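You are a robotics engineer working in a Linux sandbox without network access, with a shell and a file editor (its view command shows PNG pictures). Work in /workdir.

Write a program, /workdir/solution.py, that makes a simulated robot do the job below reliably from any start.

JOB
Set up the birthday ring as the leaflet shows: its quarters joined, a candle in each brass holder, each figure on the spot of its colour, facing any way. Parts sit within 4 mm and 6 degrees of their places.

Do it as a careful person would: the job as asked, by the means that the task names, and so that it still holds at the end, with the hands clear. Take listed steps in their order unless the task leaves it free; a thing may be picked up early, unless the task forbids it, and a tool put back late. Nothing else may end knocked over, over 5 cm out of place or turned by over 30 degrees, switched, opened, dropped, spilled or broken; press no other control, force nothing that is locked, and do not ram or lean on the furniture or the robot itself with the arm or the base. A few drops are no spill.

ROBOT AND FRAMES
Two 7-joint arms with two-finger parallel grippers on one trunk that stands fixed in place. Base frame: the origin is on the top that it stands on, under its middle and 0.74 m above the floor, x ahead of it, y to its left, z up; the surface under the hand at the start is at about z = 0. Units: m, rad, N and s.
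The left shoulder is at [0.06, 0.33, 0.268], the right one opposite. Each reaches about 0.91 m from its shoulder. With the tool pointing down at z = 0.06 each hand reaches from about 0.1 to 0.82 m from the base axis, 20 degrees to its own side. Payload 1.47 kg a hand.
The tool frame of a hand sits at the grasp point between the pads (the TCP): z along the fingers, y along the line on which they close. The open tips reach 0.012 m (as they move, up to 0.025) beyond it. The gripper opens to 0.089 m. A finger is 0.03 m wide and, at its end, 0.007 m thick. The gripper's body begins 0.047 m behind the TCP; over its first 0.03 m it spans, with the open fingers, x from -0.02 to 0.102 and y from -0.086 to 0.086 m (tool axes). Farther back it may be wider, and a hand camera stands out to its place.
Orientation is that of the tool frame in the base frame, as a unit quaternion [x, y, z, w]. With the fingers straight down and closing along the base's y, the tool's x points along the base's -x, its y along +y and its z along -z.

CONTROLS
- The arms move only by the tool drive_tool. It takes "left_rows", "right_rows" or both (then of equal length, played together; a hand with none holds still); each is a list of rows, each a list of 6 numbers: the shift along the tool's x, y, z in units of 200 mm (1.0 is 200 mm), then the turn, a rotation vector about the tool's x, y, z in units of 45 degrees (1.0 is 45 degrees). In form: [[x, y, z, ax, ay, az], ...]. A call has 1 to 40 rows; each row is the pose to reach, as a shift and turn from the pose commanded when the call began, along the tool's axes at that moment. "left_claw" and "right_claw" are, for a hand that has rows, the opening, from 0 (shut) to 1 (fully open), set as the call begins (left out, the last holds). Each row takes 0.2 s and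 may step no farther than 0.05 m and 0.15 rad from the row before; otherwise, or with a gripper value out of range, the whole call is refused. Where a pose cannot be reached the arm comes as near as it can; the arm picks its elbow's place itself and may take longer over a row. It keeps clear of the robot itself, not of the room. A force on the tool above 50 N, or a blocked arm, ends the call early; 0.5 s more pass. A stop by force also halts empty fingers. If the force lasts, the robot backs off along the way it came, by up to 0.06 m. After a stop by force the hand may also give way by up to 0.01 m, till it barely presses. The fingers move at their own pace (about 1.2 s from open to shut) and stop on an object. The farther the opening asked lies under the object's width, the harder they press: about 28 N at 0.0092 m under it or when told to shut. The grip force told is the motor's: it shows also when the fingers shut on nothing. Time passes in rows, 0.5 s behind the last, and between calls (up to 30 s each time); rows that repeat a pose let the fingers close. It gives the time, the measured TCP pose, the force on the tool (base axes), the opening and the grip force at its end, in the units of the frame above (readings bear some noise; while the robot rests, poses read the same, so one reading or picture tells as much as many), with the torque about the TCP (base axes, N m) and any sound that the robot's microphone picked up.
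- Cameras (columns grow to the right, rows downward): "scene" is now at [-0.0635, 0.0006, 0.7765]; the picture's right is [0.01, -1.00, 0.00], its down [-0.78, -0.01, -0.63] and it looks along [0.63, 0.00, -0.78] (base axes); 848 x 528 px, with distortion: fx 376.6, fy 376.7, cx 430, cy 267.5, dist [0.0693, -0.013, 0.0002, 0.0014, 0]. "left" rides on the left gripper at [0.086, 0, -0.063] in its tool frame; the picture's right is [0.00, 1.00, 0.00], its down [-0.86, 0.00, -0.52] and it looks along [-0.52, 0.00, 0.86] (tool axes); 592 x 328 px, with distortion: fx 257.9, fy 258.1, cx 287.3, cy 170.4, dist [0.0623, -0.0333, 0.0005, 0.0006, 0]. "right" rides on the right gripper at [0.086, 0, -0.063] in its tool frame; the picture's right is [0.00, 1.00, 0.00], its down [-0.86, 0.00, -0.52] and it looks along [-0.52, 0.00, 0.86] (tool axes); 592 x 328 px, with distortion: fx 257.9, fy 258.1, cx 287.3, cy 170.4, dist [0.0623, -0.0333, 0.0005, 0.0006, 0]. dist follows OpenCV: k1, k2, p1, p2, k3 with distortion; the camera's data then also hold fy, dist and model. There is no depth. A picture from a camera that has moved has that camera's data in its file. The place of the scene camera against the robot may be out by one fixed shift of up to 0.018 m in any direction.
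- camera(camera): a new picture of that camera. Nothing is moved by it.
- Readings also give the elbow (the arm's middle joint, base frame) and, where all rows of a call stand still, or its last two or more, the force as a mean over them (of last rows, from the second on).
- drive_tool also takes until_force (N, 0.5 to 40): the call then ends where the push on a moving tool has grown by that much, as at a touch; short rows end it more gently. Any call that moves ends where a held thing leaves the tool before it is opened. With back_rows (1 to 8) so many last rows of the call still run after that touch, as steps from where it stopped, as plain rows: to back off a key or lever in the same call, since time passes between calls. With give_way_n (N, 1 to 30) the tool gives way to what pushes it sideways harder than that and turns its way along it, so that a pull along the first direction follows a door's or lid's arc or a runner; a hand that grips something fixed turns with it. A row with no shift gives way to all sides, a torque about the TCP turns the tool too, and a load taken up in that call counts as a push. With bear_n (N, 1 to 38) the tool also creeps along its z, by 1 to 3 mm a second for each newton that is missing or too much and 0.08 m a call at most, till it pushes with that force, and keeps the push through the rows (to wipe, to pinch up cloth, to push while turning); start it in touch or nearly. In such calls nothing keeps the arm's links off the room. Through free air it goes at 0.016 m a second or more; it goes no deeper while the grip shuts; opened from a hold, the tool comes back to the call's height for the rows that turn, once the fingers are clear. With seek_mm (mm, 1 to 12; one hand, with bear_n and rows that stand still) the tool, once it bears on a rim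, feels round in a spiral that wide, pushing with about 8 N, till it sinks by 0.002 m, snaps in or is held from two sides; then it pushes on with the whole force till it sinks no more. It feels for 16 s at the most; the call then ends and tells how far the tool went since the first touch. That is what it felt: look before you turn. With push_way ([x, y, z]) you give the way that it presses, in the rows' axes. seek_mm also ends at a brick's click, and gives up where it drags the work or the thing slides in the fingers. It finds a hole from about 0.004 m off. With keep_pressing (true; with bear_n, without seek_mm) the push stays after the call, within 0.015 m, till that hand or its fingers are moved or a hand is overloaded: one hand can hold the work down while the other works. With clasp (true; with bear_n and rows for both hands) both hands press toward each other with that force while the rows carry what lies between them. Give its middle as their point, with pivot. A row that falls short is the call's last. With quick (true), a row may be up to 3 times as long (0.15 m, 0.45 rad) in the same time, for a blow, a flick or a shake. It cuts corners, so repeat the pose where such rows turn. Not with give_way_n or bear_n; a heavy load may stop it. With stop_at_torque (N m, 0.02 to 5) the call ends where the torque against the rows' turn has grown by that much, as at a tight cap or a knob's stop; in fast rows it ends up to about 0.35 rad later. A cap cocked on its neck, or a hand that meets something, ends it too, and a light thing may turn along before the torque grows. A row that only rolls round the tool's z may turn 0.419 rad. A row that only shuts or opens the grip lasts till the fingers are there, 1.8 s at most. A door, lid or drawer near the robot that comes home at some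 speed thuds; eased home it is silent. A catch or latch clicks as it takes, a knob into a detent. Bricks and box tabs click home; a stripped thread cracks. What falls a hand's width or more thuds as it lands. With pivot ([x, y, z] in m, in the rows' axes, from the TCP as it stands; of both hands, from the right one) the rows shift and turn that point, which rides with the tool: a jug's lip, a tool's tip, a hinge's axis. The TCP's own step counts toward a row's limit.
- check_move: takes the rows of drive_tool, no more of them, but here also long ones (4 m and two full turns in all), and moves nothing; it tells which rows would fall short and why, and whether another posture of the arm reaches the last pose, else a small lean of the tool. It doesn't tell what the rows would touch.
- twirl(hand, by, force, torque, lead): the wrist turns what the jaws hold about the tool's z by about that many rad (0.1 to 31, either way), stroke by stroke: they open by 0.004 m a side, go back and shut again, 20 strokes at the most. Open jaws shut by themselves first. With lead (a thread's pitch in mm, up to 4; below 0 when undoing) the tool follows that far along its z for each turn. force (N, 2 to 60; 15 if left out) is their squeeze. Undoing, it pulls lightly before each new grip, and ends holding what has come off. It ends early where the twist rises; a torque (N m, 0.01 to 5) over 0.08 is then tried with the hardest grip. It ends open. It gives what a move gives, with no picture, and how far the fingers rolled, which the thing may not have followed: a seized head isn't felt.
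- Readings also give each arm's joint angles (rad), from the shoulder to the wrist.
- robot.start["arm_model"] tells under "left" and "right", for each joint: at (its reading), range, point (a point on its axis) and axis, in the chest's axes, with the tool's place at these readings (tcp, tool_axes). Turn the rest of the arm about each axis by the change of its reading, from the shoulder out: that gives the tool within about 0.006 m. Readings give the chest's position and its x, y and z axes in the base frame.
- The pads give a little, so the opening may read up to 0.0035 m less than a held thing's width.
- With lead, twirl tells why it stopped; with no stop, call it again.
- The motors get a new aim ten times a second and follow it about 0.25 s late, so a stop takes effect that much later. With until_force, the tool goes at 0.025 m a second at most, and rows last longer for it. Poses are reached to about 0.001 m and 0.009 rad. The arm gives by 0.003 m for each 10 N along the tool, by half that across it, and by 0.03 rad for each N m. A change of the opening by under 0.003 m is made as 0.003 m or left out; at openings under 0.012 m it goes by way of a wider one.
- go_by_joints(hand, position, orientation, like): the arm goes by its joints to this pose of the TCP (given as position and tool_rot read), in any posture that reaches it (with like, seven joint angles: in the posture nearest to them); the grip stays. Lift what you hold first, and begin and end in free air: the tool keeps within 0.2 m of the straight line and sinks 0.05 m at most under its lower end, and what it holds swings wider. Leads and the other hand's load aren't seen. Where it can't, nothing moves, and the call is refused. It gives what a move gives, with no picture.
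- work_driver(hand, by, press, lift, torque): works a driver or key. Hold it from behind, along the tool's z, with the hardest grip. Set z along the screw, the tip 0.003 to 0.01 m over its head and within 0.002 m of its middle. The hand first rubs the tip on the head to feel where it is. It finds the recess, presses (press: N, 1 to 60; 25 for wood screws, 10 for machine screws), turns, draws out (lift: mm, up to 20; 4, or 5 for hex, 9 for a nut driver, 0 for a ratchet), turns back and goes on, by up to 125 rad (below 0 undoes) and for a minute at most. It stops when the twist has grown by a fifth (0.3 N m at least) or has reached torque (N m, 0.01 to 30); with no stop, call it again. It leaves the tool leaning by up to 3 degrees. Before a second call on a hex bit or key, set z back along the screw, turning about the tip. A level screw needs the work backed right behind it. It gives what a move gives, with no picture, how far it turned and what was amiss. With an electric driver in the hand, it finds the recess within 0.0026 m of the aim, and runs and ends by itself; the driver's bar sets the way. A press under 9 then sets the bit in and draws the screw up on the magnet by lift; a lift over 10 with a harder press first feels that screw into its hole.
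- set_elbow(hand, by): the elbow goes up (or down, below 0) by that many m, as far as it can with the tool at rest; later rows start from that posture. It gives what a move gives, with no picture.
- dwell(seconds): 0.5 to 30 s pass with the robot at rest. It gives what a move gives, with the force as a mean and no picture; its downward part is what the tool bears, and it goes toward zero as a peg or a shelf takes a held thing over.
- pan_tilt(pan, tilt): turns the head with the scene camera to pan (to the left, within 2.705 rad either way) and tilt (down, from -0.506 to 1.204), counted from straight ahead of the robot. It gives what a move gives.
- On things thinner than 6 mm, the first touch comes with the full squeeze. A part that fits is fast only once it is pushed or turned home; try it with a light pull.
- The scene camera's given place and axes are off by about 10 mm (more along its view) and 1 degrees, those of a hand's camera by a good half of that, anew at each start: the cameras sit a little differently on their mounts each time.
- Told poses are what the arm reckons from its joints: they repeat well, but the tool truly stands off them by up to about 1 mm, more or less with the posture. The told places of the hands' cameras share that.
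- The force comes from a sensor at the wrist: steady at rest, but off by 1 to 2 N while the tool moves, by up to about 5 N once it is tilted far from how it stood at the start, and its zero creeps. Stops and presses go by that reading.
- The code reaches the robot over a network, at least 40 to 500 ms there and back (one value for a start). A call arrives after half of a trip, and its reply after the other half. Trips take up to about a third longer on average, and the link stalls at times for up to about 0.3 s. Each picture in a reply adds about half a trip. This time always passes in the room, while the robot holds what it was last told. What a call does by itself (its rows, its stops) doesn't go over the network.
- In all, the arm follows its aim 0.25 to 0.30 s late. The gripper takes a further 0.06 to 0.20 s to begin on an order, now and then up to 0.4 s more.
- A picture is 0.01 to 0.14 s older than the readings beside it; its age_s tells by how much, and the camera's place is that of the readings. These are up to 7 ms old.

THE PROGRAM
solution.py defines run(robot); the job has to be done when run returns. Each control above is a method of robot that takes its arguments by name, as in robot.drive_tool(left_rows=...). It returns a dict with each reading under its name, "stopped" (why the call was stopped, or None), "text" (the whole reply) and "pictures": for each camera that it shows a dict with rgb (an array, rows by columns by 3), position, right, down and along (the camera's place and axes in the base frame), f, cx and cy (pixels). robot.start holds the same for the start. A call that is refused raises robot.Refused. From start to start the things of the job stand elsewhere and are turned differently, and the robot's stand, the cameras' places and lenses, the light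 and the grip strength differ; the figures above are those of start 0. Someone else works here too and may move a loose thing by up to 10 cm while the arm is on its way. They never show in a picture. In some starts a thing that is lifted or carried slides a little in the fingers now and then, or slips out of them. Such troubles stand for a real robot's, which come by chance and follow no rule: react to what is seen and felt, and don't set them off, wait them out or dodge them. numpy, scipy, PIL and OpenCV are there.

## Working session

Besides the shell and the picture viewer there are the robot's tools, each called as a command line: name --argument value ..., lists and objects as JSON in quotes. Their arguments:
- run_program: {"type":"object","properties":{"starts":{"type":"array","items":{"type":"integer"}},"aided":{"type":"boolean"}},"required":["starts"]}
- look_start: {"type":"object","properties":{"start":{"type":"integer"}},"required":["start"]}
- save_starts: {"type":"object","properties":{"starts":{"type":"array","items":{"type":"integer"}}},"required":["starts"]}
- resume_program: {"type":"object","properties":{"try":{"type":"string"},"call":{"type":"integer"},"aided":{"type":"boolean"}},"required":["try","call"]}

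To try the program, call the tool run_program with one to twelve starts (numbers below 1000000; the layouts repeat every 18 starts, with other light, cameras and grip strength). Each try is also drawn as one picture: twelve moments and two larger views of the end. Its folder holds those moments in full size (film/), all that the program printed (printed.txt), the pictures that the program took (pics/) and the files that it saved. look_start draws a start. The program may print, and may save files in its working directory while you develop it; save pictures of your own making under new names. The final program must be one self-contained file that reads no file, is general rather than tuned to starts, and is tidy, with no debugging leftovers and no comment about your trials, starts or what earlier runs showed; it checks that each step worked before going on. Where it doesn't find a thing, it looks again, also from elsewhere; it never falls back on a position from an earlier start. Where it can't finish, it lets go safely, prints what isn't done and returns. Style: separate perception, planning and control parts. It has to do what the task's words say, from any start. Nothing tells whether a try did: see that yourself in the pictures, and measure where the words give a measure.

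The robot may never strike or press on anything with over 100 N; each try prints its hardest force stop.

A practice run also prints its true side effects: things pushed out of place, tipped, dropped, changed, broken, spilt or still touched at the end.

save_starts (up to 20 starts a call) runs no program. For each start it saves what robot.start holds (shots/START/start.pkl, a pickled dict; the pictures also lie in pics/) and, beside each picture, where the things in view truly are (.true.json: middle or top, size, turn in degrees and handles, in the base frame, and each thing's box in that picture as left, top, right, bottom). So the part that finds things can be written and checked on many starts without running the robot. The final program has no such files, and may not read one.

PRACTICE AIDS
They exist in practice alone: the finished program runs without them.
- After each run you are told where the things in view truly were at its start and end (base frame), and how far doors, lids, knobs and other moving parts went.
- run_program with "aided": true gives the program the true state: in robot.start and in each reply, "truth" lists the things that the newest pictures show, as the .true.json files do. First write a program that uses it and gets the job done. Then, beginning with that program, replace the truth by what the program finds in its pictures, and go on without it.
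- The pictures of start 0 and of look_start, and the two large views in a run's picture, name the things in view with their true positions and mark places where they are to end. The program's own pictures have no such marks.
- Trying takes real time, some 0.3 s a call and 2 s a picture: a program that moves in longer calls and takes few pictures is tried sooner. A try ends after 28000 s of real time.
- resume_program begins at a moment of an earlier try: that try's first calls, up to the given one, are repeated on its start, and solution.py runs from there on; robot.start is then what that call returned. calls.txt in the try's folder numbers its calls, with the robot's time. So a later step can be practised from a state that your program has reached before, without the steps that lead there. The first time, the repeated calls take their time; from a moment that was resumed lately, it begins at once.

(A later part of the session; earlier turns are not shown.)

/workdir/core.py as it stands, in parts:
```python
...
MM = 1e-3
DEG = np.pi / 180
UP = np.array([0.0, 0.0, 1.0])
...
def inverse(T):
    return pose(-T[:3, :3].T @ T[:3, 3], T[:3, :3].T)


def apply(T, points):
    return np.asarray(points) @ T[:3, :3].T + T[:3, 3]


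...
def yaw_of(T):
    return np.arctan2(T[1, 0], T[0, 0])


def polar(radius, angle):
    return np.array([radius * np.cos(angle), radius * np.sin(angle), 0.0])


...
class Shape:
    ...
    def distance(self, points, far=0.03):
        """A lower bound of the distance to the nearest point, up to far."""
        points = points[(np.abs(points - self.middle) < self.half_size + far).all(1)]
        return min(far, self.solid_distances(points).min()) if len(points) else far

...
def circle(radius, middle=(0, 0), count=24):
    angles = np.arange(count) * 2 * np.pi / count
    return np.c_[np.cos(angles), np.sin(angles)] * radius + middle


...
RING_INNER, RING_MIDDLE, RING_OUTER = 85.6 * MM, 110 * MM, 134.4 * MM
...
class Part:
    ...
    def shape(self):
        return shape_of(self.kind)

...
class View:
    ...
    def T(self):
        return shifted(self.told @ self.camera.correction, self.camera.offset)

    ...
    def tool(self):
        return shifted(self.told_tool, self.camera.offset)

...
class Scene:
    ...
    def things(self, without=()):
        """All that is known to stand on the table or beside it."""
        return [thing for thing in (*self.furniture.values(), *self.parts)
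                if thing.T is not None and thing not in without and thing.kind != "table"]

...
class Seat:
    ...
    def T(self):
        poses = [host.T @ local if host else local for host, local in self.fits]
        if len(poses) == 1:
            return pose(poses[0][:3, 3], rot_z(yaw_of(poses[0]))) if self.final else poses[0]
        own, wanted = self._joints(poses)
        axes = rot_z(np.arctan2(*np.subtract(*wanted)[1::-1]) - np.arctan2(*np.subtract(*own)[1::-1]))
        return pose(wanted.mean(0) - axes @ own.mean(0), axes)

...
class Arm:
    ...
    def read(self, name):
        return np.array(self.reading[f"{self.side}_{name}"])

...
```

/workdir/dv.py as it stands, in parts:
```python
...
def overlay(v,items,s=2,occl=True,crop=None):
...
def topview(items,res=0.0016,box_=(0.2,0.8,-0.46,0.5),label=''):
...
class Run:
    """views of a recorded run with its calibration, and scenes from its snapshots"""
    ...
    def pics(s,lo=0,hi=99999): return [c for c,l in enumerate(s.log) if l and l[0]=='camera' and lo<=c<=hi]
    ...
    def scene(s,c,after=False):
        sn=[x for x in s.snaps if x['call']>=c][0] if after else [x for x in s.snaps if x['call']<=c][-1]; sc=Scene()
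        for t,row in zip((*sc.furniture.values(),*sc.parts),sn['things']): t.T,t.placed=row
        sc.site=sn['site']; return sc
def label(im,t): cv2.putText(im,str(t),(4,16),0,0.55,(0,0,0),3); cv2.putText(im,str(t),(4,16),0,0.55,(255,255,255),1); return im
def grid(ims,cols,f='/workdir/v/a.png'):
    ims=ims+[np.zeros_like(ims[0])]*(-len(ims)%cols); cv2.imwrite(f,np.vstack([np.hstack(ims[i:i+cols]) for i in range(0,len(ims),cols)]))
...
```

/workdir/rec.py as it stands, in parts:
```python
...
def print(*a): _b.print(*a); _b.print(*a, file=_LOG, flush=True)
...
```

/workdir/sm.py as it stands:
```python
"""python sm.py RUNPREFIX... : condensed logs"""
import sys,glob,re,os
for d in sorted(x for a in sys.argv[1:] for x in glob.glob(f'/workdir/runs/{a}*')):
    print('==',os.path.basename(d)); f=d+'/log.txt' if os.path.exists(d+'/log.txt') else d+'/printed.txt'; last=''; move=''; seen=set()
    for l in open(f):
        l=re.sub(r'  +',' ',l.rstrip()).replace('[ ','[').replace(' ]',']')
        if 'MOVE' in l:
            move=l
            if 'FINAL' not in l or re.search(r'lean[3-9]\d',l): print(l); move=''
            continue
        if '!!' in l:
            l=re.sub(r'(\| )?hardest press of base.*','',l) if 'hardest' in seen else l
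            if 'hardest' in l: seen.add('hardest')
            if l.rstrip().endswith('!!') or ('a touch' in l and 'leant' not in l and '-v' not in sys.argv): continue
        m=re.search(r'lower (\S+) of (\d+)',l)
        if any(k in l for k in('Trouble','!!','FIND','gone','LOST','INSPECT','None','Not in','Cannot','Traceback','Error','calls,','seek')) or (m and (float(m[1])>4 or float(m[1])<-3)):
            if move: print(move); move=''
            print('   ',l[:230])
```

```bash
cd /workdir && python sm.py 022_start62 | cut -c1-200 | head -120
```

```text
== 022_start62
    [62] FIND 17 views 89s
[62] MOVE heart l c9.9 (g2.9 p0.1 r0.1) w38 [0.524 0.127 0.027] az-79 lean4 -> [0.632 0.08 0.028] az180 lean5 tilt95 t=87
[82] MOVE heart l c6.7 (g2.9 p0.1 r0.0) w38 [0.613 0.079 0.029] az-0 lean48 -> [0.629 0.081 0.056] az-120 lean50 tilt0 t=157
[143] MOVE green r c0.5 (g0.0 p0.2 r0.0) w50 [0.622 -0.22 0.035] az-88 lean0 -> [0.541 -0.052 0.027] az46 lean0 FINAL t=281
    [160] lower 4.3 of 20 gap 0.0512 off (0.7 -0.2)
    [165] lower 4.3 of 20 gap 0.0512 off (-0.3 -0.9)
[173] MOVE green r c0.2 (g0.0 p0.0 r0.1) w50 [0.541 -0.052 0.034] az46 lean1 -> [0.539 -0.052 0.026] az46 lean0 FINAL t=342
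    [189] lower 4.4 of 20 gap 0.0515 off (1.0 -0.4)
    [194] lower 4.6 of 20 gap 0.0515 off (0.7 -0.6)
    [199] lower 4.9 of 20 gap 0.0515 off (0.4 -0.1)
    [204] lower 4.4 of 20 gap 0.0515 off (0.7 -0.3)
    [209] lower 4.8 of 20 gap 0.0515 off (1.0 -0.8)
    [214] lower 4.9 of 20 gap 0.0515 off (1.0 -0.3)
    Trouble: the green does not go in.
[233] MOVE green r c0.3 (g0.0 p0.1 r0.0) w50 [0.589 -0.208 0.036] az45 lean0 -> [0.533 -0.056 0.027] az45 lean0 FINAL t=451
    [251] lower 11.2 of 20 gap 0.0512 off (0.1 -0.4)
    [256] lower 4.3 of 20 gap 0.0512 off (0.8 -0.4)
    [261] lower 4.8 of 20 gap 0.0512 off (1.0 -0.1)
    [266] lower 5.9 of 20 gap 0.0512 off (1.1 -0.4)
    [271] lower 5.2 of 20 gap 0.0512 off (0.4 -0.2)
    [276] lower 5.5 of 20 gap 0.0512 off (1.2 -0.4)
    Trouble: the green does not go in.
[295] MOVE green r c1.5 (g0.7 p0.1 r0.1) w50 [0.599 -0.195 0.036] az-126 lean0 -> [0.54 -0.046 0.026] az-127 lean0 FINAL t=567
    [313] lower 20.6 of 20 gap 0.0508 off (1.5 1.4)
    [318] !! stopped in row 2 (right hand): it sank and bears again, or is held from two sides; the commanded pose is now the measured one
    [318] press seek_mm (1.5 -1.0 -15.1) 5.2deg F(0.1 -1.0 1.1)
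    [319] lower 5.2 of 20 gap 0.0508 off (2.4 -0.0)
    [324] lower 4.8 of 20 gap 0.0508 off (0.9 1.0)
    [329] lower 4.5 of 20 gap 0.0508 off (-0.3 0.3)
    [334] lower 4.8 of 20 gap 0.0508 off (0.1 1.2)
    [339] lower 5.2 of 20 gap 0.0508 off (0.3 0.7)
    Trouble: the green does not go in.
[359] MOVE green r c0.5 (g0.0 p0.2 r0.0) w50 [0.585 -0.209 0.036] az163 lean0 -> [0.522 -0.062 0.026] az42 lean0 FINAL t=681
    [376] lower 5.1 of 20 gap 0.0512 off (0.6 0.2)
    [381] lower 6.0 of 20 gap 0.0512 off (0.4 -0.7)
    [386] lower 6.6 of 20 gap 0.0512 off (-0.4 -0.4)
    [391] lower 7.2 of 20 gap 0.0512 off (0.4 -0.0)
    [396] lower 6.7 of 20 gap 0.0512 off (0.3 -0.7)
    [401] lower 6.9 of 20 gap 0.0512 off (0.9 -0.3)
    Trouble: the green does not go in.
[441] MOVE green r c0.4 (g0.0 p0.0 r0.3) w50 [0.516 -0.064 0.035] az41 lean1 -> [0.515 -0.065 0.026] az40 lean0 FINAL t=838
    [457] lower 6.0 of 20 gap 0.0515 off (1.3 -0.5)
    [462] lower 6.3 of 20 gap 0.0515 off (1.0 -1.0)
    [467] lower 6.5 of 20 gap 0.0515 off (0.9 -0.5)
    [472] lower 7.1 of 20 gap 0.0515 off (0.5 -1.1)
    [477] lower 6.1 of 20 gap 0.0515 off (1.0 -0.8)
    [482] lower 6.8 of 20 gap 0.0515 off (0.2 -0.9)
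    Trouble: the green does not go in.
[533] MOVE yellow l c0.7 (g0.0 p0.2 r0.4) w50 [0.427 -0.227 0.035] az-88 lean0 -> [0.355 -0.054 0.028] az-51 lean0 FINAL t=1007
    [549] lower 24.2 of 20 gap 0.0512 off (-0.2 0.2)
    [555] !! stopped in row 2 (left hand): it sank and bears again, or is held from two sides; the commanded pose is now the measured one
    [555] press seek_mm (-4.6 1.7 -7.3) 4.5deg F(0.2 0.9 0.6)
    [555] lower 17.3 of 20 gap 0.0512 off (-4.9 1.2)
    [561] lower 18.0 of 20 gap 0.0512 off (-0.6 -0.7)
    [566] !! stopped in row 2 (left hand): it sank and bears again, or is held from two sides; the commanded pose is now the measured one
    [566] press seek_mm (-0.1 0.8 -14.7) 4.3deg F(-0.3 0.7 -0.6)
    [567] lower 4.4 of 20 gap 0.0512 off (-1.2 0.3)
    [575] INSPECT
[589] MOVE yellow r c0.7 (g0.0 p0.1 r0.2) w50 [0.364 -0.052 0.031] az-46 lean3 -> [0.503 -0.211 0.036] az14 lean0 tilt0 t=1108
[608] MOVE yellow r c0.8 (g0.0 p0.1 r0.5) w50 [0.503 -0.212 0.036] az14 lean0 -> [0.365 -0.053 0.03] az-46 lean0 FINAL t=1177
    [618] sweep r 1/1 2.6s [0.49 -0.04 0.25 2.4 0.02 0.78 1.53] (0.0 0.3 0.4)(0.0 0.0 0.2) !! joints off 0.25
    [624] lower 13.3 of 20 gap 0.0512 off (-0.4 0.0)
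    [629] lower 13.0 of 20 gap 0.0512 off (-0.5 -0.8)
    [634] lower 13.4 of 20 gap 0.0512 off (-0.6 -0.9)
    [639] !! stopped in row 2 (right hand): it sank and bears again, or is held from two sides; the commanded pose is now the measured one
    [639] press seek_mm (1.5 3.7 -18.5) 2.7deg F(0.4 -0.6 0.2)
[642] MOVE yellow r c1.1 (g0.0 p0.0 r0.6) w50 [0.359 -0.054 0.032] az131 lean4 -> [0.36 -0.055 0.03] az130 lean0 FINAL t=1245
    [653] sweep r 1/1 1.2s [0.58 -0.05 0.16 2.42 0.01 0.78 -1.54] (0.2 0.8 0.4)(0.0 0.1 -0.0) !! joints off 0.16
[864] MOVE house l c5.3 (g0.9 p1.7 r0.0) w12 [0.473 0.405 0.051] az-36 lean41 -> [0.339 -0.025 0.059] az-79 lean40 FINAL t=1708
[902] MOVE candle l c0.0 (g0.0 p0.0 r0.0) w12 [0.45 0.253 0.071] az-16 lean0 -> [0.359 -0.055 0.093] az-50 lean0 FINAL t=1786
    [916] lower 15.1 of 14 gap 0.0121 off (0.2 0.5)
    [921] !! stopped in row 2 (left hand): it sank and bears again, or is held from two sides; the commanded pose is now the measured one
    [921] press seek_mm (-3.9 -0.9 -13.8) 0.2deg F(0.2 0.2 0.2)
[943] MOVE candle l c0.0 (g0.0 p0.0 r0.0) w12 [0.45 0.315 0.072] az-4 lean0 -> [0.527 0.087 0.087] az-34 lean0 FINAL t=1878
    [961] INSPECT
    978 calls, 274 pictures, 2783s real, cpu 125s
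```

View /workdir/runs/022_start62/film.png

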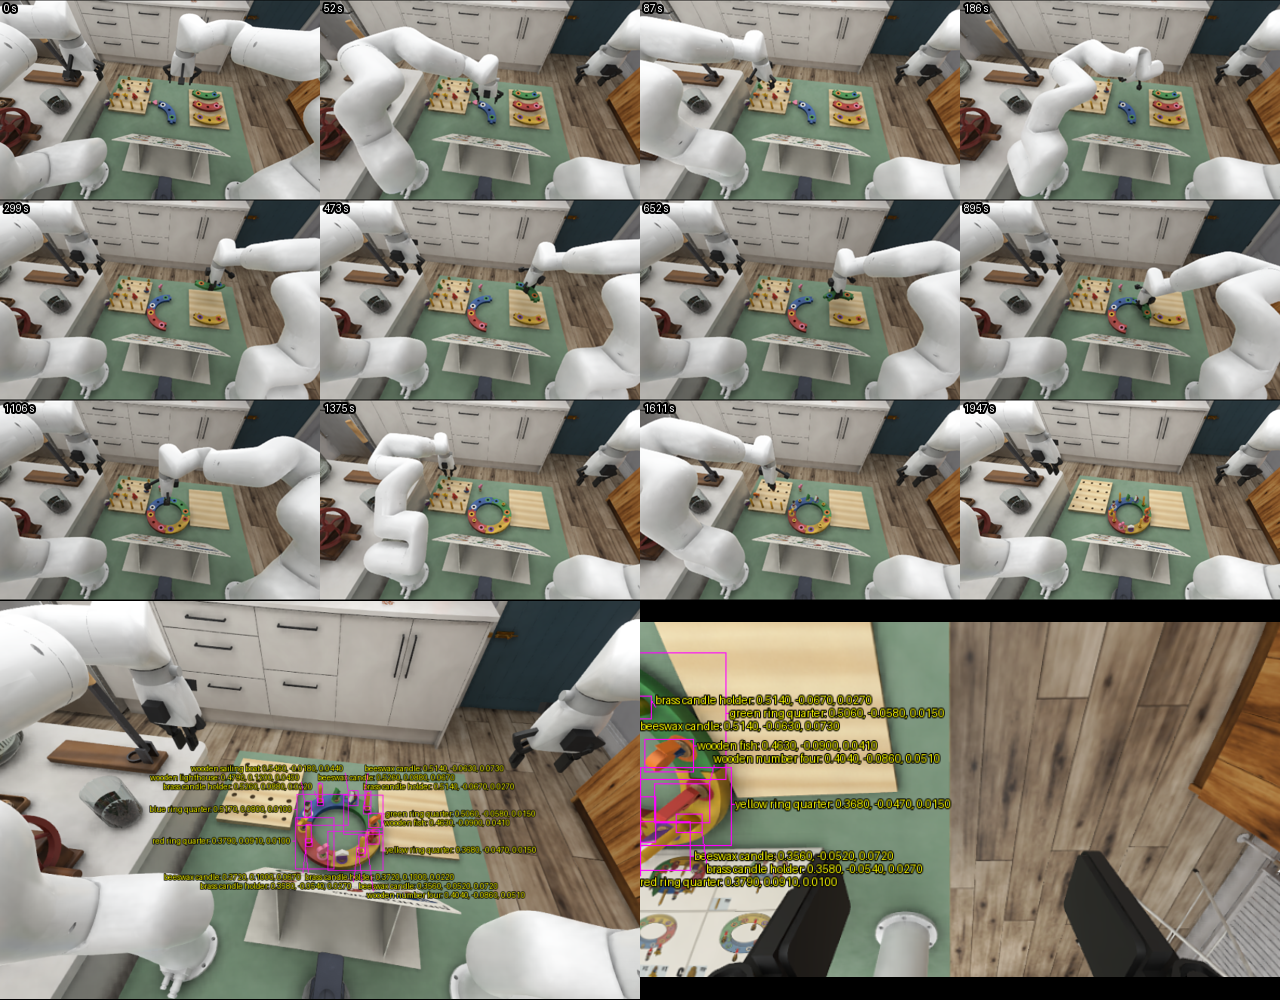

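```bash
cd /workdir && cat > t33.py <<'E'
from dv import *
rim = np.array([polar(RING_OUTER, d * DEG) + 5 * MM * UP for d in range(0, 360, 2)])
def gaps(sc,site): return [sc.furniture[n].shape.distance(apply(inverse(sc.furniture[n].T),rim+site[:3,3]),0.1)*1000 for n in ('peg board','quarter board','leaflet')]
rows=[]
for run in sorted(glob.glob('runs/0[12]*/snaps.pkl')):
    try: R=Run(run.split('/')[1]); sc=R.scene(R.snaps[0]['call']); sl=R.scene(99999)
    except Exception as e: continue
    s=int(R.run.split('start')[1]); rows.append((s%18,R.run,sc.site[:2,3].round(3),np.round(gaps(sc,sc.site),1),np.round(gaps(sl,sl.site),1)))
for r in sorted(rows,key=lambda r:r[0]): print(*r)
R=Run('022_start62'); ims=[]
for c in (62,143,99999):
    sc=R.scene(c); im=topview([(t.shape,t.T) for t in [sc.furniture['table']]+sc.things() if t.kind!='counter'],label=str(c))
    for p in rim+sc.site[:3,3]: cv2.circle(im,(int((0.5-p[1])/0.0016),int((0.8-p[0])/0.0016)),1,(0,0,0),-1)
    ims.append(im)
    print([ (n,sc.furniture[n].T[:2,3].round(4),round(yaw_of(sc.furniture[n].T)/DEG,1)) for n in ('peg board','quarter board','leaflet')])
grid(ims,3)
E
python t33.py
```

```text
0 019_start54 [0.502 0.002] [21.6 28.1 29.6] [22.2 27.4 31. ]
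1 013_start19 [0.458 0.014] [17.8 12.6 47.2] [17.6 12.9 46.3]
2 016_start38 [ 0.49  -0.002] [40.8 31.9 36.1] [40.5 32.3 36.6]
3 022_start57 [ 0.498 -0.014] [20.4 14.  33.1] [18.8 15.7 35.5]
4 013_start22 [ 0.482 -0.006] [38.5 26.  46.3] [39.4 25.2 47.1]
4 014_start40 [ 0.482 -0.002] [33.7 31.3 45.2] [33.1 31.8 47.5]
5 013_start23 [ 0.486 -0.01 ] [42.4 30.5 42.5] [40.7 32.1 45.5]
6 013_start24 [0.486 0.002] [28.8 30.8 38.8] [29.5 30.  39.5]
7 014_start25 [0.474 0.002] [26.9 34.9 47.2] [26.9 34.7 50. ]
8 022_start62 [0.462 0.026] [ 5.5  3.  42.3] [15.7 -4.  26. ]
9 014_start27 [0.47  0.002] [30.1 29.  51.6] [25.8 33.4 53.1]
10 013_start28 [ 0.466 -0.006] [38.9 34.3 46.3] [38.4 34.8 47.1]
10 014_start46 [0.47  0.002] [30.8 42.8 48.7] [30.7 43.  49.3]
11 022_start65 [0.498 0.006] [26.9 37.  33.8] [26.9 37.  33.7]
12 014_start30 [0.458 0.01 ] [22.  32.9 59.8] [21.6 33.3 60.7]
13 013_start31 [0.526 0.03 ] [ 3.1  2.3 61.9] [ 2.6  3.7 66.3]
14 011_start14 [0.49  0.002] [29.3 23.4 36.7] [30.6 22.5 41.1]
14 022_start68 [ 0.49  -0.002] [35.8 17.1 36.6] [34.4 18.4 36.1]
15 022_start69 [ 0.486 -0.006] [37.6 25.8 38.6] [36.4 27.  38.7]
16 014_start34 [0.486 0.002] [28.8 38.2 44.1] [28.8 38.2 44.1]
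16 016_start52 [0.482 0.002] [25.3 36.2 41.4] [25.3 36.2 41.4]
16 022_start52 [0.486 0.002] [30.3 36.3 44.7] [32.2 34.4 45.2]
17 011_start17 [ 0.494 -0.002] [34.4 23.1 32.4] [36.8 20.8 34.8]
[('peg board', array([0.5603, 0.2837]), np.float64(179.9)), ('quarter board', array([ 0.536 , -0.2229]), np.float64(-177.9)), ('leaflet', array([ 0.282 , -0.0028]), np.float64(-0.1))]
[('peg board', array([0.5603, 0.2837]), np.float64(179.9)), ('quarter board', array([ 0.536 , -0.2229]), np.float64(-177.9)), ('leaflet', array([ 0.282 , -0.0028]), np.float64(-0.1))]
[('peg board', array([0.5603, 0.2837]), np.float64(179.9)), ('quarter board', array([ 0.536 , -0.2229]), np.float64(-177.9)), ('leaflet', array([ 0.282 , -0.0028]), np.float64(-0.1))]
```

View /workdir/v/a.png

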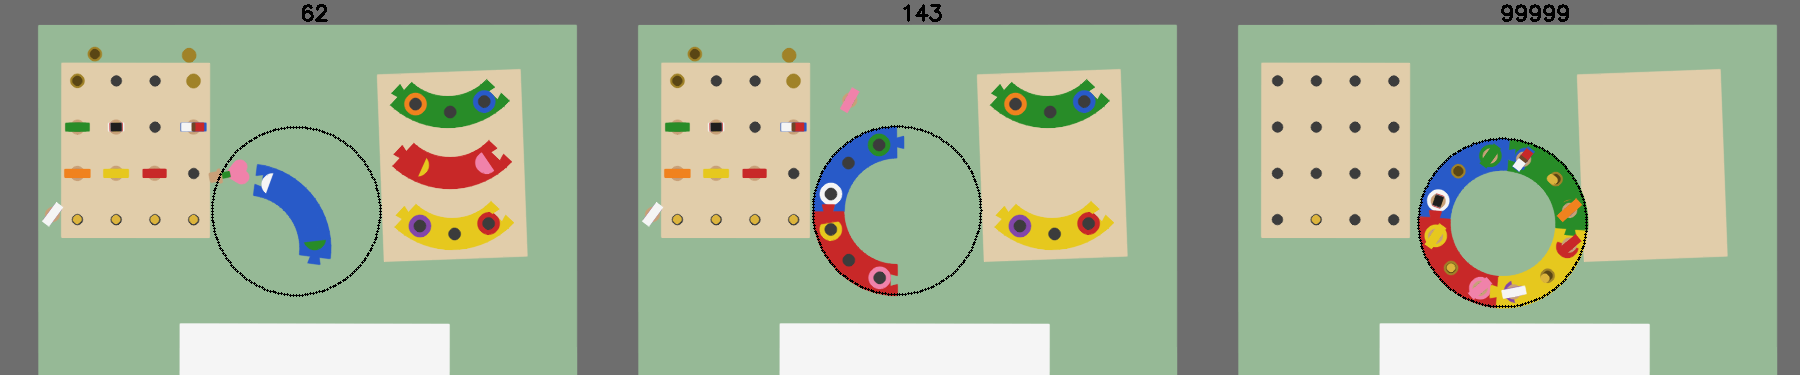

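```bash
cd /workdir && sed -n '/\[102\] MOVE\|MOVE blue/,/\[173\] MOVE/p' runs/022_start62/log.txt | cut -c1-170 | grep -v sweep; python - <<'E'
from dv import *
R=Run('022_start62'); ims=[]
print(R.pics(100,175))
for c in R.pics(100,175):
    v=R[c]; sc=R.scene(c)
    if abs(v.tool[1,3])>0.15: continue
    ims.append(label(overlay(v,[(sc.furniture[n].shape,sc.furniture[n].T) for n in ('peg board','quarter board')],1),c))
grid(ims[-15:],3)
E
```

```text
[102] MOVE blue l c0.6 (g0.0 p0.0 r0.0) w50 [0.471 0.02  0.027] az38 lean0 -> [0.539 0.103 0.027] az135 lean0 FINAL t=200
[106]     refit blue (-0.0 0.0 -0.3)(0.4 0.2 0.0) 0.96
[108]     refit blue (0.0 -0.1 0.3)(-0.1 0.1 -0.0) 0.96
[112]     held (-0.1 0.5 0.4)(-0.5 0.2 -0.0) 0.90
[116]     held (0.2 0.2 3.5)(-0.4 0.5 0.0) 0.86
[118]     lower 0.8 of 0 gap 0.0512 off (-0.6 1.0)
[121]     refit blue (-0.7 -1.3 -0.4)(-0.5 0.2 0.1) 0.96
[121]     misfit (1.3 -0.5 0.2)
[121] MOVE red r c1.8 (g0.0 p0.2 r0.6) w50 [ 0.524 -0.223  0.035] az92 lean1 -> [0.385 0.102 0.026] az45 lean0 FINAL t=237
[126]     refit red (-0.4 0.9 0.4)(0.3 0.6 -0.1) 0.95
[128]     refit red (0.4 0.0 -0.0)(-0.1 -0.0 0.1) 0.95
[132]     held (-0.3 0.3 0.6)(-0.0 -0.3 -0.4) 0.91
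[136]     refit blue (-0.5 0.5 1.0)(-0.0 0.0 0.2) 0.77
[138]     held (0.2 0.0 6.7)(0.5 -0.3 0.0) 0.92
[138]     refit blue unseen
[140]     lower -0.1 of 20 gap 0.0512 off (0.1 -0.2)
[143]     refit blue (0.1 -0.2 -0.0)(0.1 -0.1 0.2) 0.88
[143]     refit red (0.2 0.1 0.4)(0.4 -0.2 -0.3) 0.95
[143]     misfit (0.7 0.7 0.2)
[143] MOVE green r c0.5 (g0.0 p0.2 r0.0) w50 [ 0.622 -0.22   0.035] az-88 lean0 -> [ 0.541 -0.052  0.027] az46 lean0 FINAL t=281
[146]     refit green (-0.3 -0.2 0.0)(-0.4 0.1 -0.0) 0.93
[148]     refit green (-0.0 0.2 0.0)(-0.0 -0.0 -0.1) 0.91
[152]     held (0.3 0.2 -0.2)(0.0 -0.4 0.2) 0.83
[155]     refit blue (-0.8 0.1 -1.1)(-0.0 0.0 0.1) 0.81
[157]     held (0.2 -0.1 8.9)(0.6 0.9 -0.0) 0.90
[157]     refit blue (0.8 -0.4 0.9)(-0.1 0.0 0.3) 0.90
[160]     press give_way_n (0.7 -0.1 -3.0) 0.6deg F(-0.4 -1.2 4.0)
[160]     lower 4.3 of 20 gap 0.0512 off (0.7 -0.2)
[162]     held (0.1 0.0 -0.4)(0.0 -2.0 0.0) 0.89
[162]     refit blue (-0.3 -0.1 0.3)(0.0 -0.0 0.0) 0.91
[165]     press give_way_n (-1.0 -1.0 -3.0) 0.7deg F(1.4 -0.3 3.3)
[165]     lower 4.3 of 20 gap 0.0512 off (-0.3 -0.9)
[167]     held (0.1 0.1 -0.5)(-0.1 -2.2 -0.0) 0.89
[167]     refit blue (-1.5 -0.7 0.4)(-0.0 -0.0 -0.2) 0.92
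[170]     press give_way_n (0.6 -0.6 -2.7) 0.3deg F(-1.0 -1.1 5.9)
[170]     lower 3.9 of 20 gap 0.0512 off (1.4 -0.5)
[173]     refit blue (-0.4 0.5 -1.7)(0.0 -0.0 -0.1) 0.88
[173]     refit red (-2.0 -0.4 -0.5)(-0.0 -0.0 -0.1) 0.95
[173]     refit green (0.3 -0.2 6.6)(-0.1 0.1 0.1) 0.92
[173]     misfit (1.1 7.4 0.7)
[173] MOVE green r c0.2 (g0.0 p0.0 r0.1) w50 [ 0.541 -0.052  0.034] az46 lean1 -> [ 0.539 -0.052  0.026] az46 lean0 FINAL t=342
[102, 106, 108, 112, 116, 121, 126, 128, 132, 136, 138, 143, 146, 148, 152, 155, 157, 162, 167, 173, 175]
```

View /workdir/v/a.png

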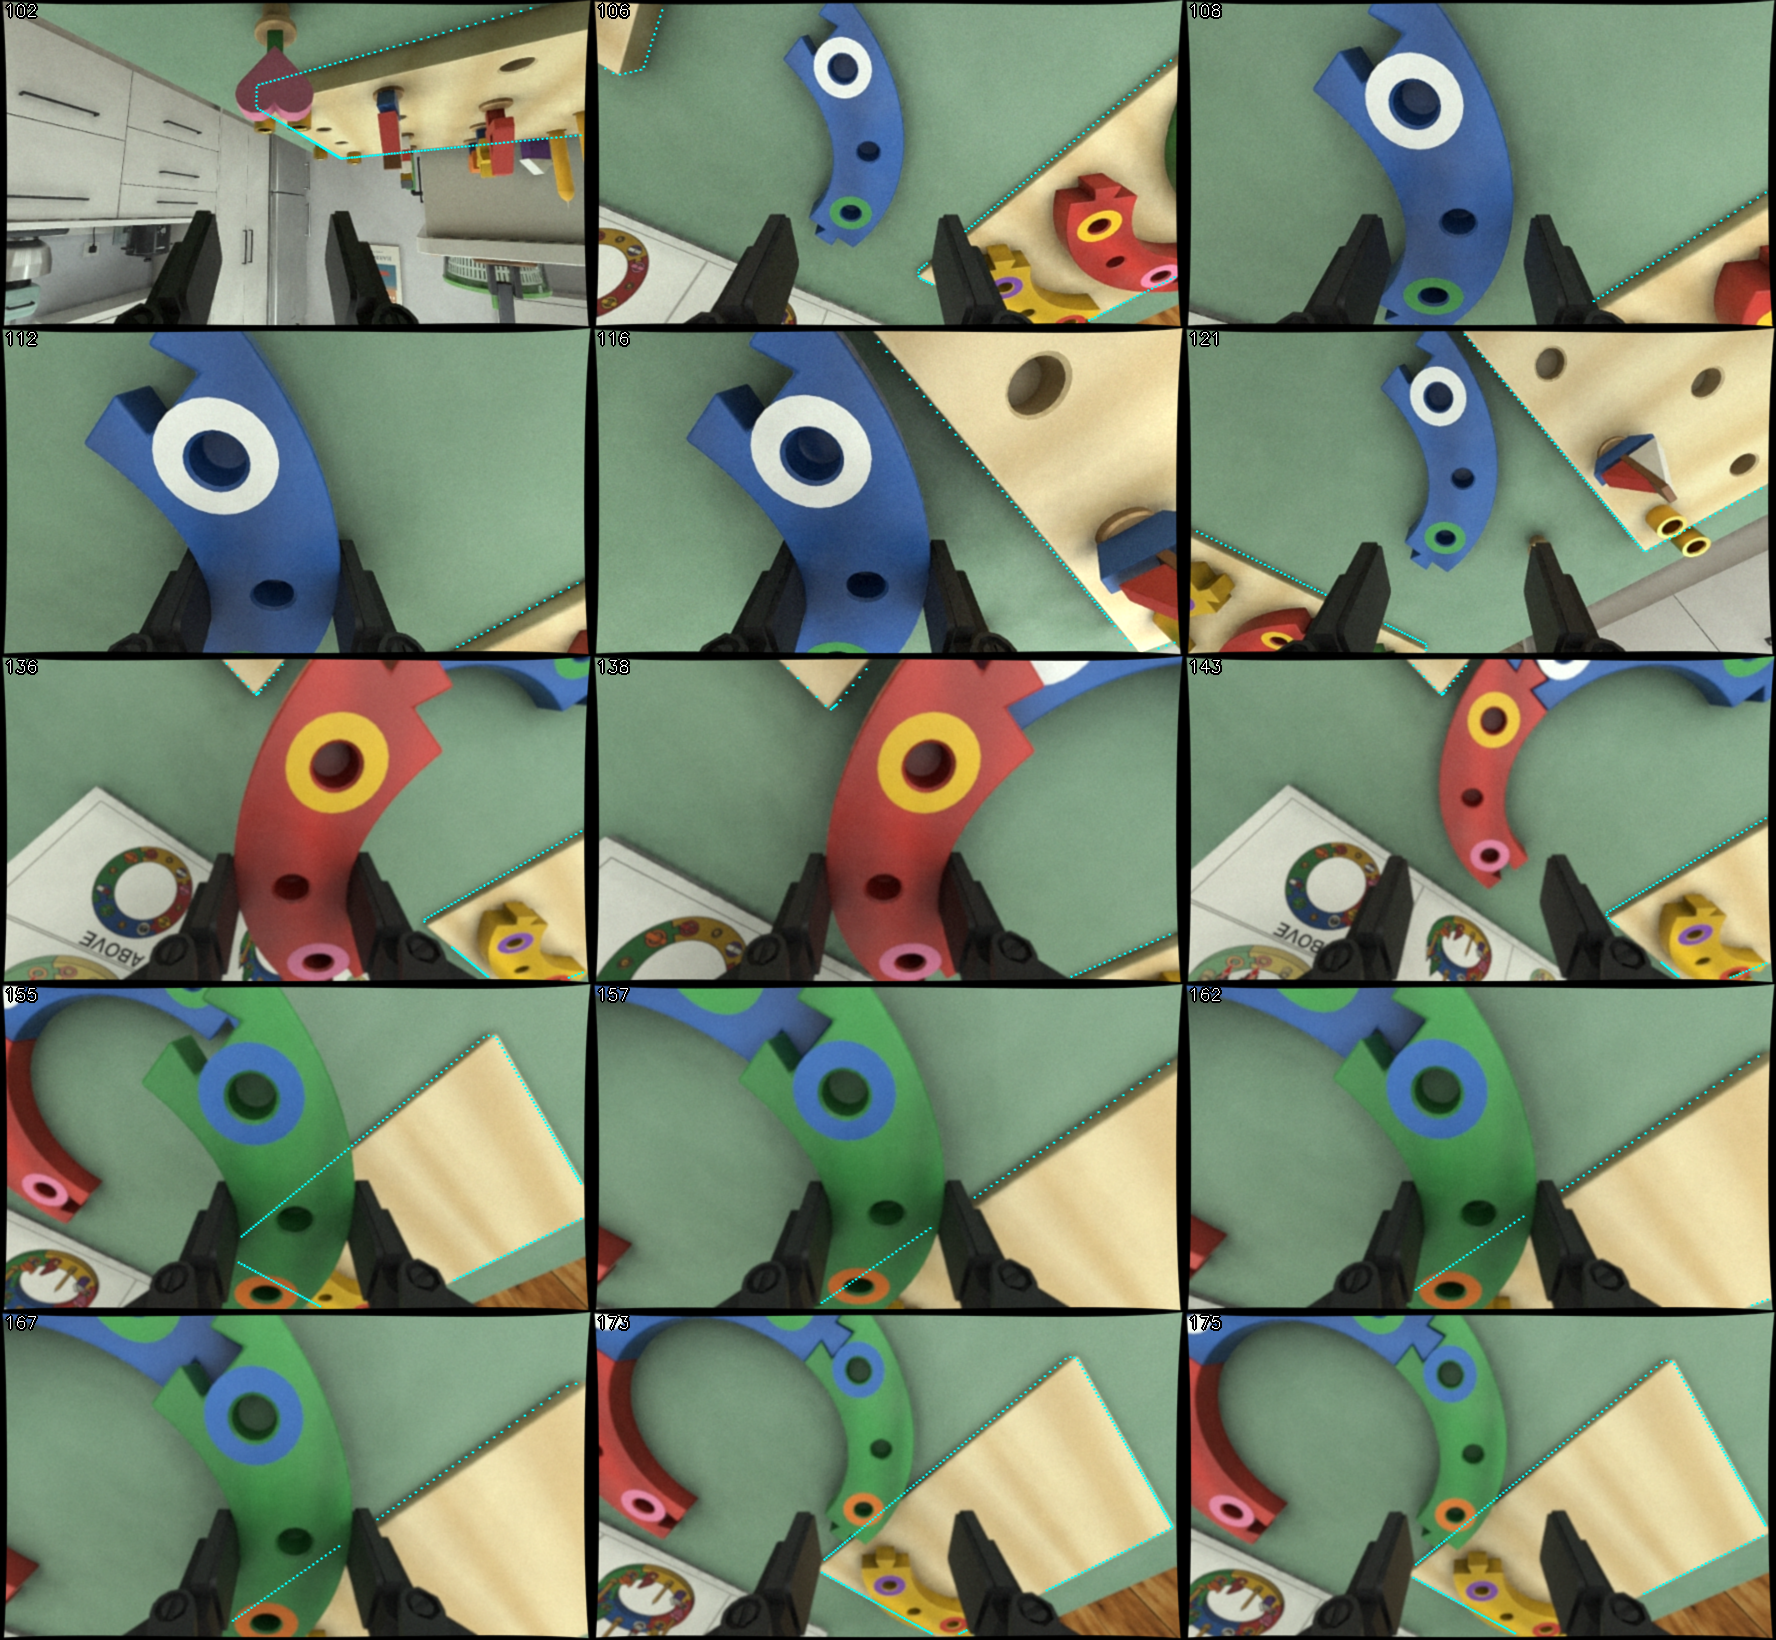

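```bash
cd /workdir && grep -h "  ring " runs/022_start62/log.txt | cut -c1-420; python - <<'E'
import re,glob,numpy as np
H=[float(m[1]) for f in glob.glob('/workdir/runs/0[12]*/log.txt') if '62' not in f for m in re.finditer(r'lower (\S+) of 20',open(f).read())]
print(np.sort(H))
V=[]
for f in sorted(glob.glob('/workdir/runs/0[12]*/log.txt')):
    L=[l for l in open(f) if '  ring ' in l]
    if L: print(f.split('/')[3],re.findall(r'(?:blue|red|gree|yell)\(([^)]*)\)',L[-1]), max([float(x.split()[1]) for x in re.findall(r'\(([^)]*)\)',L[-1])[4:] if x] or [0]))
E
sed -n '/\[441\] MOVE/,/\[533\] MOVE/p' runs/022_start62/log.txt | cut -c1-170 | tail -32; python sm.py 022_start52 | cut -c1-200
```

```text
[589]     ring blue(0.6 0.1 0.4) red(0.6 -0.1 0.2)
[975]     ring blue(1.9 0.2 0.3) red(0.8 -0.1 0.3) gree(1.9 -0.2 4.8) yell(0.8 1.5 3.1) star(0.7 1.8 0.5) boat(1.0 1.3 4.4) tree(0.3 1.3 0.3) ligh(0.4 1.4 0.3) hous(0.9 1.0 3.1) four(0.5 1.1 4.4) hear(0.7 1.4 0.2) fish(0.6 1.2 4.4) hold(0.0 0.0 0.0) hold(0.0 0.0 0.0) hold(0.0 0.0 0.0) hold(0.0 0.0 0.0) cand(1.0 0.7 0.1) cand(1.6 0.3 2.8) cand(1.4 0.9 4.5) cand(0.4 1.6 0.3)
[-1.2 -1.  -0.8 -0.7 -0.7 -0.7 -0.5 -0.4 -0.4 -0.4 -0.3 -0.2 -0.2 -0.1
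 -0.1 -0.  -0.   0.1  0.1  0.1  0.1  0.1  0.1  0.1  0.2  0.2  0.3  0.4
  0.4  0.6  0.9  0.9  1.2  1.3  1.3  2.5  4.3  4.9  6.   6.2 10.5 17.3
 17.3 18.7 18.8 19.2 19.3 20.3 20.5 21.2 21.7]
014_start25 ['0.6 0.0 0.6', '0.6 0.0 0.6', '1.3 0.1 0.1', '1.3 0.4 0.6'] 3.8
014_start27 ['1.5 0.2 0.3', '0.6 0.1 0.3', '1.5 -0.2 0.6', '0.5 0.5 0.3'] 2.4
014_start30 ['1.3 0.3 0.2', '0.8 0.2 0.2', '1.3 -0.0 0.5', '0.8 0.5 0.1'] 2.1
014_start34 [] 0
014_start40 ['1.0 0.1 0.5', '0.9 0.2 0.1', '1.0 0.2 0.2', '0.6 0.4 0.2'] 3.4
014_start46 ['1.3 -0.0 0.5', '0.4 0.0 0.3', '1.3 0.4 0.5', '0.6 0.0 0.3'] 2.0
016_start38 ['1.4 -0.1 0.6', '1.4 0.1 0.3', '0.6 0.3 0.3', '1.0 0.3 0.2'] 1.7
016_start52 [] 0
019_start54 ['1.5 0.2 0.4', '1.5 0.2 0.2', '0.5 0.2 0.3', '1.4 0.3 0.2'] 1.8
022_start52 ['0.8 0.5 0.4', '0.5 0.6 0.3', '1.2 -0.5 0.2', '1.2 0.5 0.2'] 1.8
022_start57 ['0.7 -0.3 0.4', '0.7 0.3 0.6', '0.5 0.3 0.1', '0.6 -0.0 0.2'] 1.8
022_start62 ['1.9 0.2 0.3', '0.8 -0.1 0.3', '1.9 -0.2 4.8', '0.8 1.5 3.1'] 1.8
022_start65 ['0.6 -0.1 0.5', '0.8 0.1 0.3', '0.6 0.6 0.4', '0.8 0.4 0.1'] 1.8
022_start68 ['0.7 0.0 0.7', '0.6 0.1 0.3', '0.7 0.0 0.2', '0.5 -0.0 0.1'] 2.0
022_start69 ['0.6 -0.0 0.5', '0.6 0.0 0.2', '1.0 0.3 0.6', '1.0 0.1 0.2'] 1.8
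[492]     refit green (-0.6 -0.1 -0.1)(0.1 -0.1 0.2) 0.94
[493]     sweep r 1/1 3.2s [ 0.53  0.24 -0.    1.97  0.    0.93 -2.1 ] (-0.4 0.1 0.2)(0.0 0.0 0.2) 
[496]     sweep r 1/1 2.9s [ 0.57  0.24 -0.05  1.97  0.01  0.93 -0.71] (0.2 -0.2 -0.3)(0.0 0.0 -0.1) 
[498]     sweep r 1/1 2.9s [ 0.55  0.25 -0.03  1.97  0.01  0.93  0.7 ] (0.3 -0.1 -0.2)(-0.1 0.0 -0.1) 
[500]     sweep r 1/1 2.9s [ 0.55  0.24 -0.02  1.97  0.    0.93  2.09] (0.4 -0.3 0.4)(0.0 0.0 0.1) 
[501]     refit blue (-0.7 0.4 -2.4)(-0.1 0.1 -0.8) 0.93
[501]     misfit (159.8 9.7 0.8)
[501] MOVE green r c1.7 (g1.3 p0.2 r0.1) w50 [ 0.612 -0.18   0.036] az60 lean0 -> [ 0.533 -0.04   0.026] az59 lean0 FINAL t=947
[503]     sweep r 1/2 5.7s [ 0.23  0.43  0.04  1.75 -0.02  0.95 -0.76] (0.0 0.0 -0.3)(0.0 -0.0 0.0) 
[505]     refit green (-0.0 0.1 0.3)(-0.0 0.1 -0.1) 0.92
[507]     refit green (-0.1 0.2 0.1)(-0.0 0.1 -0.1) 0.92
[511]     held (0.0 0.4 0.2)(0.3 -0.0 0.2) 0.90
[513]     sweep r 1/1 1.5s [ 0.53  0.4   0.02  1.84 -0.01  0.91 -0.48] (0.3 1.0 0.2)(0.1 0.1 0.3) 
[514]     refit blue (-0.2 -0.1 0.1)(0.1 -0.2 -0.0) 0.91
[516]     held (-0.1 0.1 0.2)(-0.1 0.1 -0.1) 0.84
[516]     refit blue (0.1 0.0 -0.1)(-0.0 0.1 0.2) 0.92
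[519]     press give_way_n (0.2 0.5 -4.4) 1.2deg F(-1.2 -2.0 5.9)
[519]     lower 4.0 of 20 gap 0.0512 off (0.7 0.5)
[521]     held (0.0 0.1 -0.2)(-0.2 -1.8 -0.1) 0.79
[521]     refit blue (-0.0 -0.4 0.2)(0.0 -0.0 -0.2) 0.94
[524]     press give_way_n (-0.5 0.1 -3.6) 1.0deg F(0.8 0.2 2.8)
[524]     lower 3.6 of 20 gap 0.0512 off (0.2 -0.1)
[527]     refit blue (-0.1 0.0 0.0)(0.0 -0.1 -0.0) 0.91
[527]     refit red (-2.8 -1.2 0.6)(0.0 0.1 -1.2) 0.94
[527]     refit green (0.9 1.2 8.0)(0.8 -0.1 0.8) 0.87
[527]     misfit (1.5 7.6 0.7)
[527] MOVE green l c2.0 (g0.7 p0.0 r0.1) w50 [ 0.522 -0.055  0.035] az-131 lean1 -> [ 0.521 -0.056  0.026] az-131 lean0 FINAL t=997
[529]     sweep r 1/2 5.0s [-0.2  -0.1  -0.    1.95  0.    1.29 -0.2 ] (0.2 0.5 -0.2)(0.0 -0.2 0.0) 
[531]     sweep l 1/2 763.2s [ 0.71  0.53 -0.03  1.6   0.03  1.   -1.6 ] (0.1 -1.0 -0.9)(-0.0 -0.1 0.1) 
[532]     refit green (-1.2 -0.8 -5.6)(0.2 -0.1 -1.3) 0.89
[533]     misfit (0.5 2.6 0.5)
[533] MOVE yellow l c0.7 (g0.0 p0.2 r0.4) w50 [ 0.427 -0.227  0.035] az-88 lean0 -> [ 0.355 -0.054  0.028] az-51 lean0 FINAL t=1007
== 022_start52
    [63] FIND 17 views 67s
[63] MOVE holder l c6.5 (g1.2 p0.4 r0.1) w21 [0.636 0.444 0.036] az-86 lean22 -> [0.593 0.094 0.035] az-178 lean20 tilt77 t=124
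    [75] !! heard: thud | stopped in row 2 (left hand): the held thing left the tool; the commanded pose is now the measured one
    Trouble: the holder slipped out of the fingers.
    [76] !! heard: thud
    [86] FIND 4 views 2s holder:0.18
    [118] FIND 14 views 5s holder:0.22
    [127] FIND 4 views 2s holder:0.23
    [159] FIND 14 views 5s holder:0.28
[159] MOVE house l c9.9 (g2.3 p0.1 r0.0) w37 [0.687 0.096 0.029] az-70 lean4 -> [0.632 0.072 0.029] az-135 lean5 tilt95 t=331
[179] MOVE house l c6.4 (g2.4 p0.2 r0.0) w37 [0.627 0.069 0.027] az43 lean48 -> [0.63 0.083 0.046] az-120 lean50 tilt0 t=379
[277] MOVE holder l c2.5 (g0.6 p0.0 r0.8) w21 [0.725 0.22 0.041] az-5 lean1 -> [0.493 -0.115 0.048] az-45 lean0 FINAL t=588
    [282] !! the left upper arm leant on something, up to 23 N
    Trouble: the left hand was stopped on its way.
    [283] !! the left upper arm leant on something, up to 23 N
    [283] sweep l 1/1 3.3s [-0.08 0.92 0.48 1.08 -0.4 1.32 1.25] (-16.6 -10.4 -38.0)(-0.9 5.2 -60.1) !! joints off 0.85
    [292] FIND 3 views 1s holder:0.37
[311] MOVE holder l c1.7 (g0.6 p0.7 r0.1) w21 [0.718 0.283 0.043] az-9 lean8 -> [0.382 -0.001 0.05] az-15 lean10 FINAL t=657
    [322] sweep l 1/2 3.9s [0.59 -0.01 0.23 2.35 -0.15 0.65 0.68] (1.6 0.2 0.5)(-0.1 -0.1 0.2) !! joints off 0.19
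[402] MOVE lighthouse l c3.1 (g0.0 p1.2 r0.0) w12 [0.572 0.411 0.054] az-24 lean31 -> [0.586 0.06 0.061] az46 lean30 FINAL t=861
[509] MOVE candle l c0.0 (g0.0 p0.0 r0.0) w12 [0.449 0.192 0.072] az-13 lean0 -> [0.376 0.001 0.089] az-45 lean0 FINAL t=1103
    [520] sweep l 1/1 2.4s [0.56 0. 0.24 2.17 -0. 0.97 0.02] (0.6 0.8 -0.2)(0.1 -0.0 0.0) !! joints off 0.24
[527] MOVE candle l c0.0 (g0.0 p0.0 r0.0) w12 [0.449 0.316 0.072] az-4 lean0 -> [0.597 0.001 0.089] az-29 lean0 FINAL t=1145
    [545] INSPECT
    [559] FIND 5 views 2s holder:0.38
    [570] FIND 4 views 2s holder:0.11
    [602] FIND 14 views 5s holder:0.54
    [611] FIND 4 views 2s holder:0.11
    [643] FIND 14 views 5s holder:0.56@[0.403 0.05 0.004]/107
    Not in place: holder, candle.
    645 calls, 214 pictures, 1853s real, cpu 118s
```

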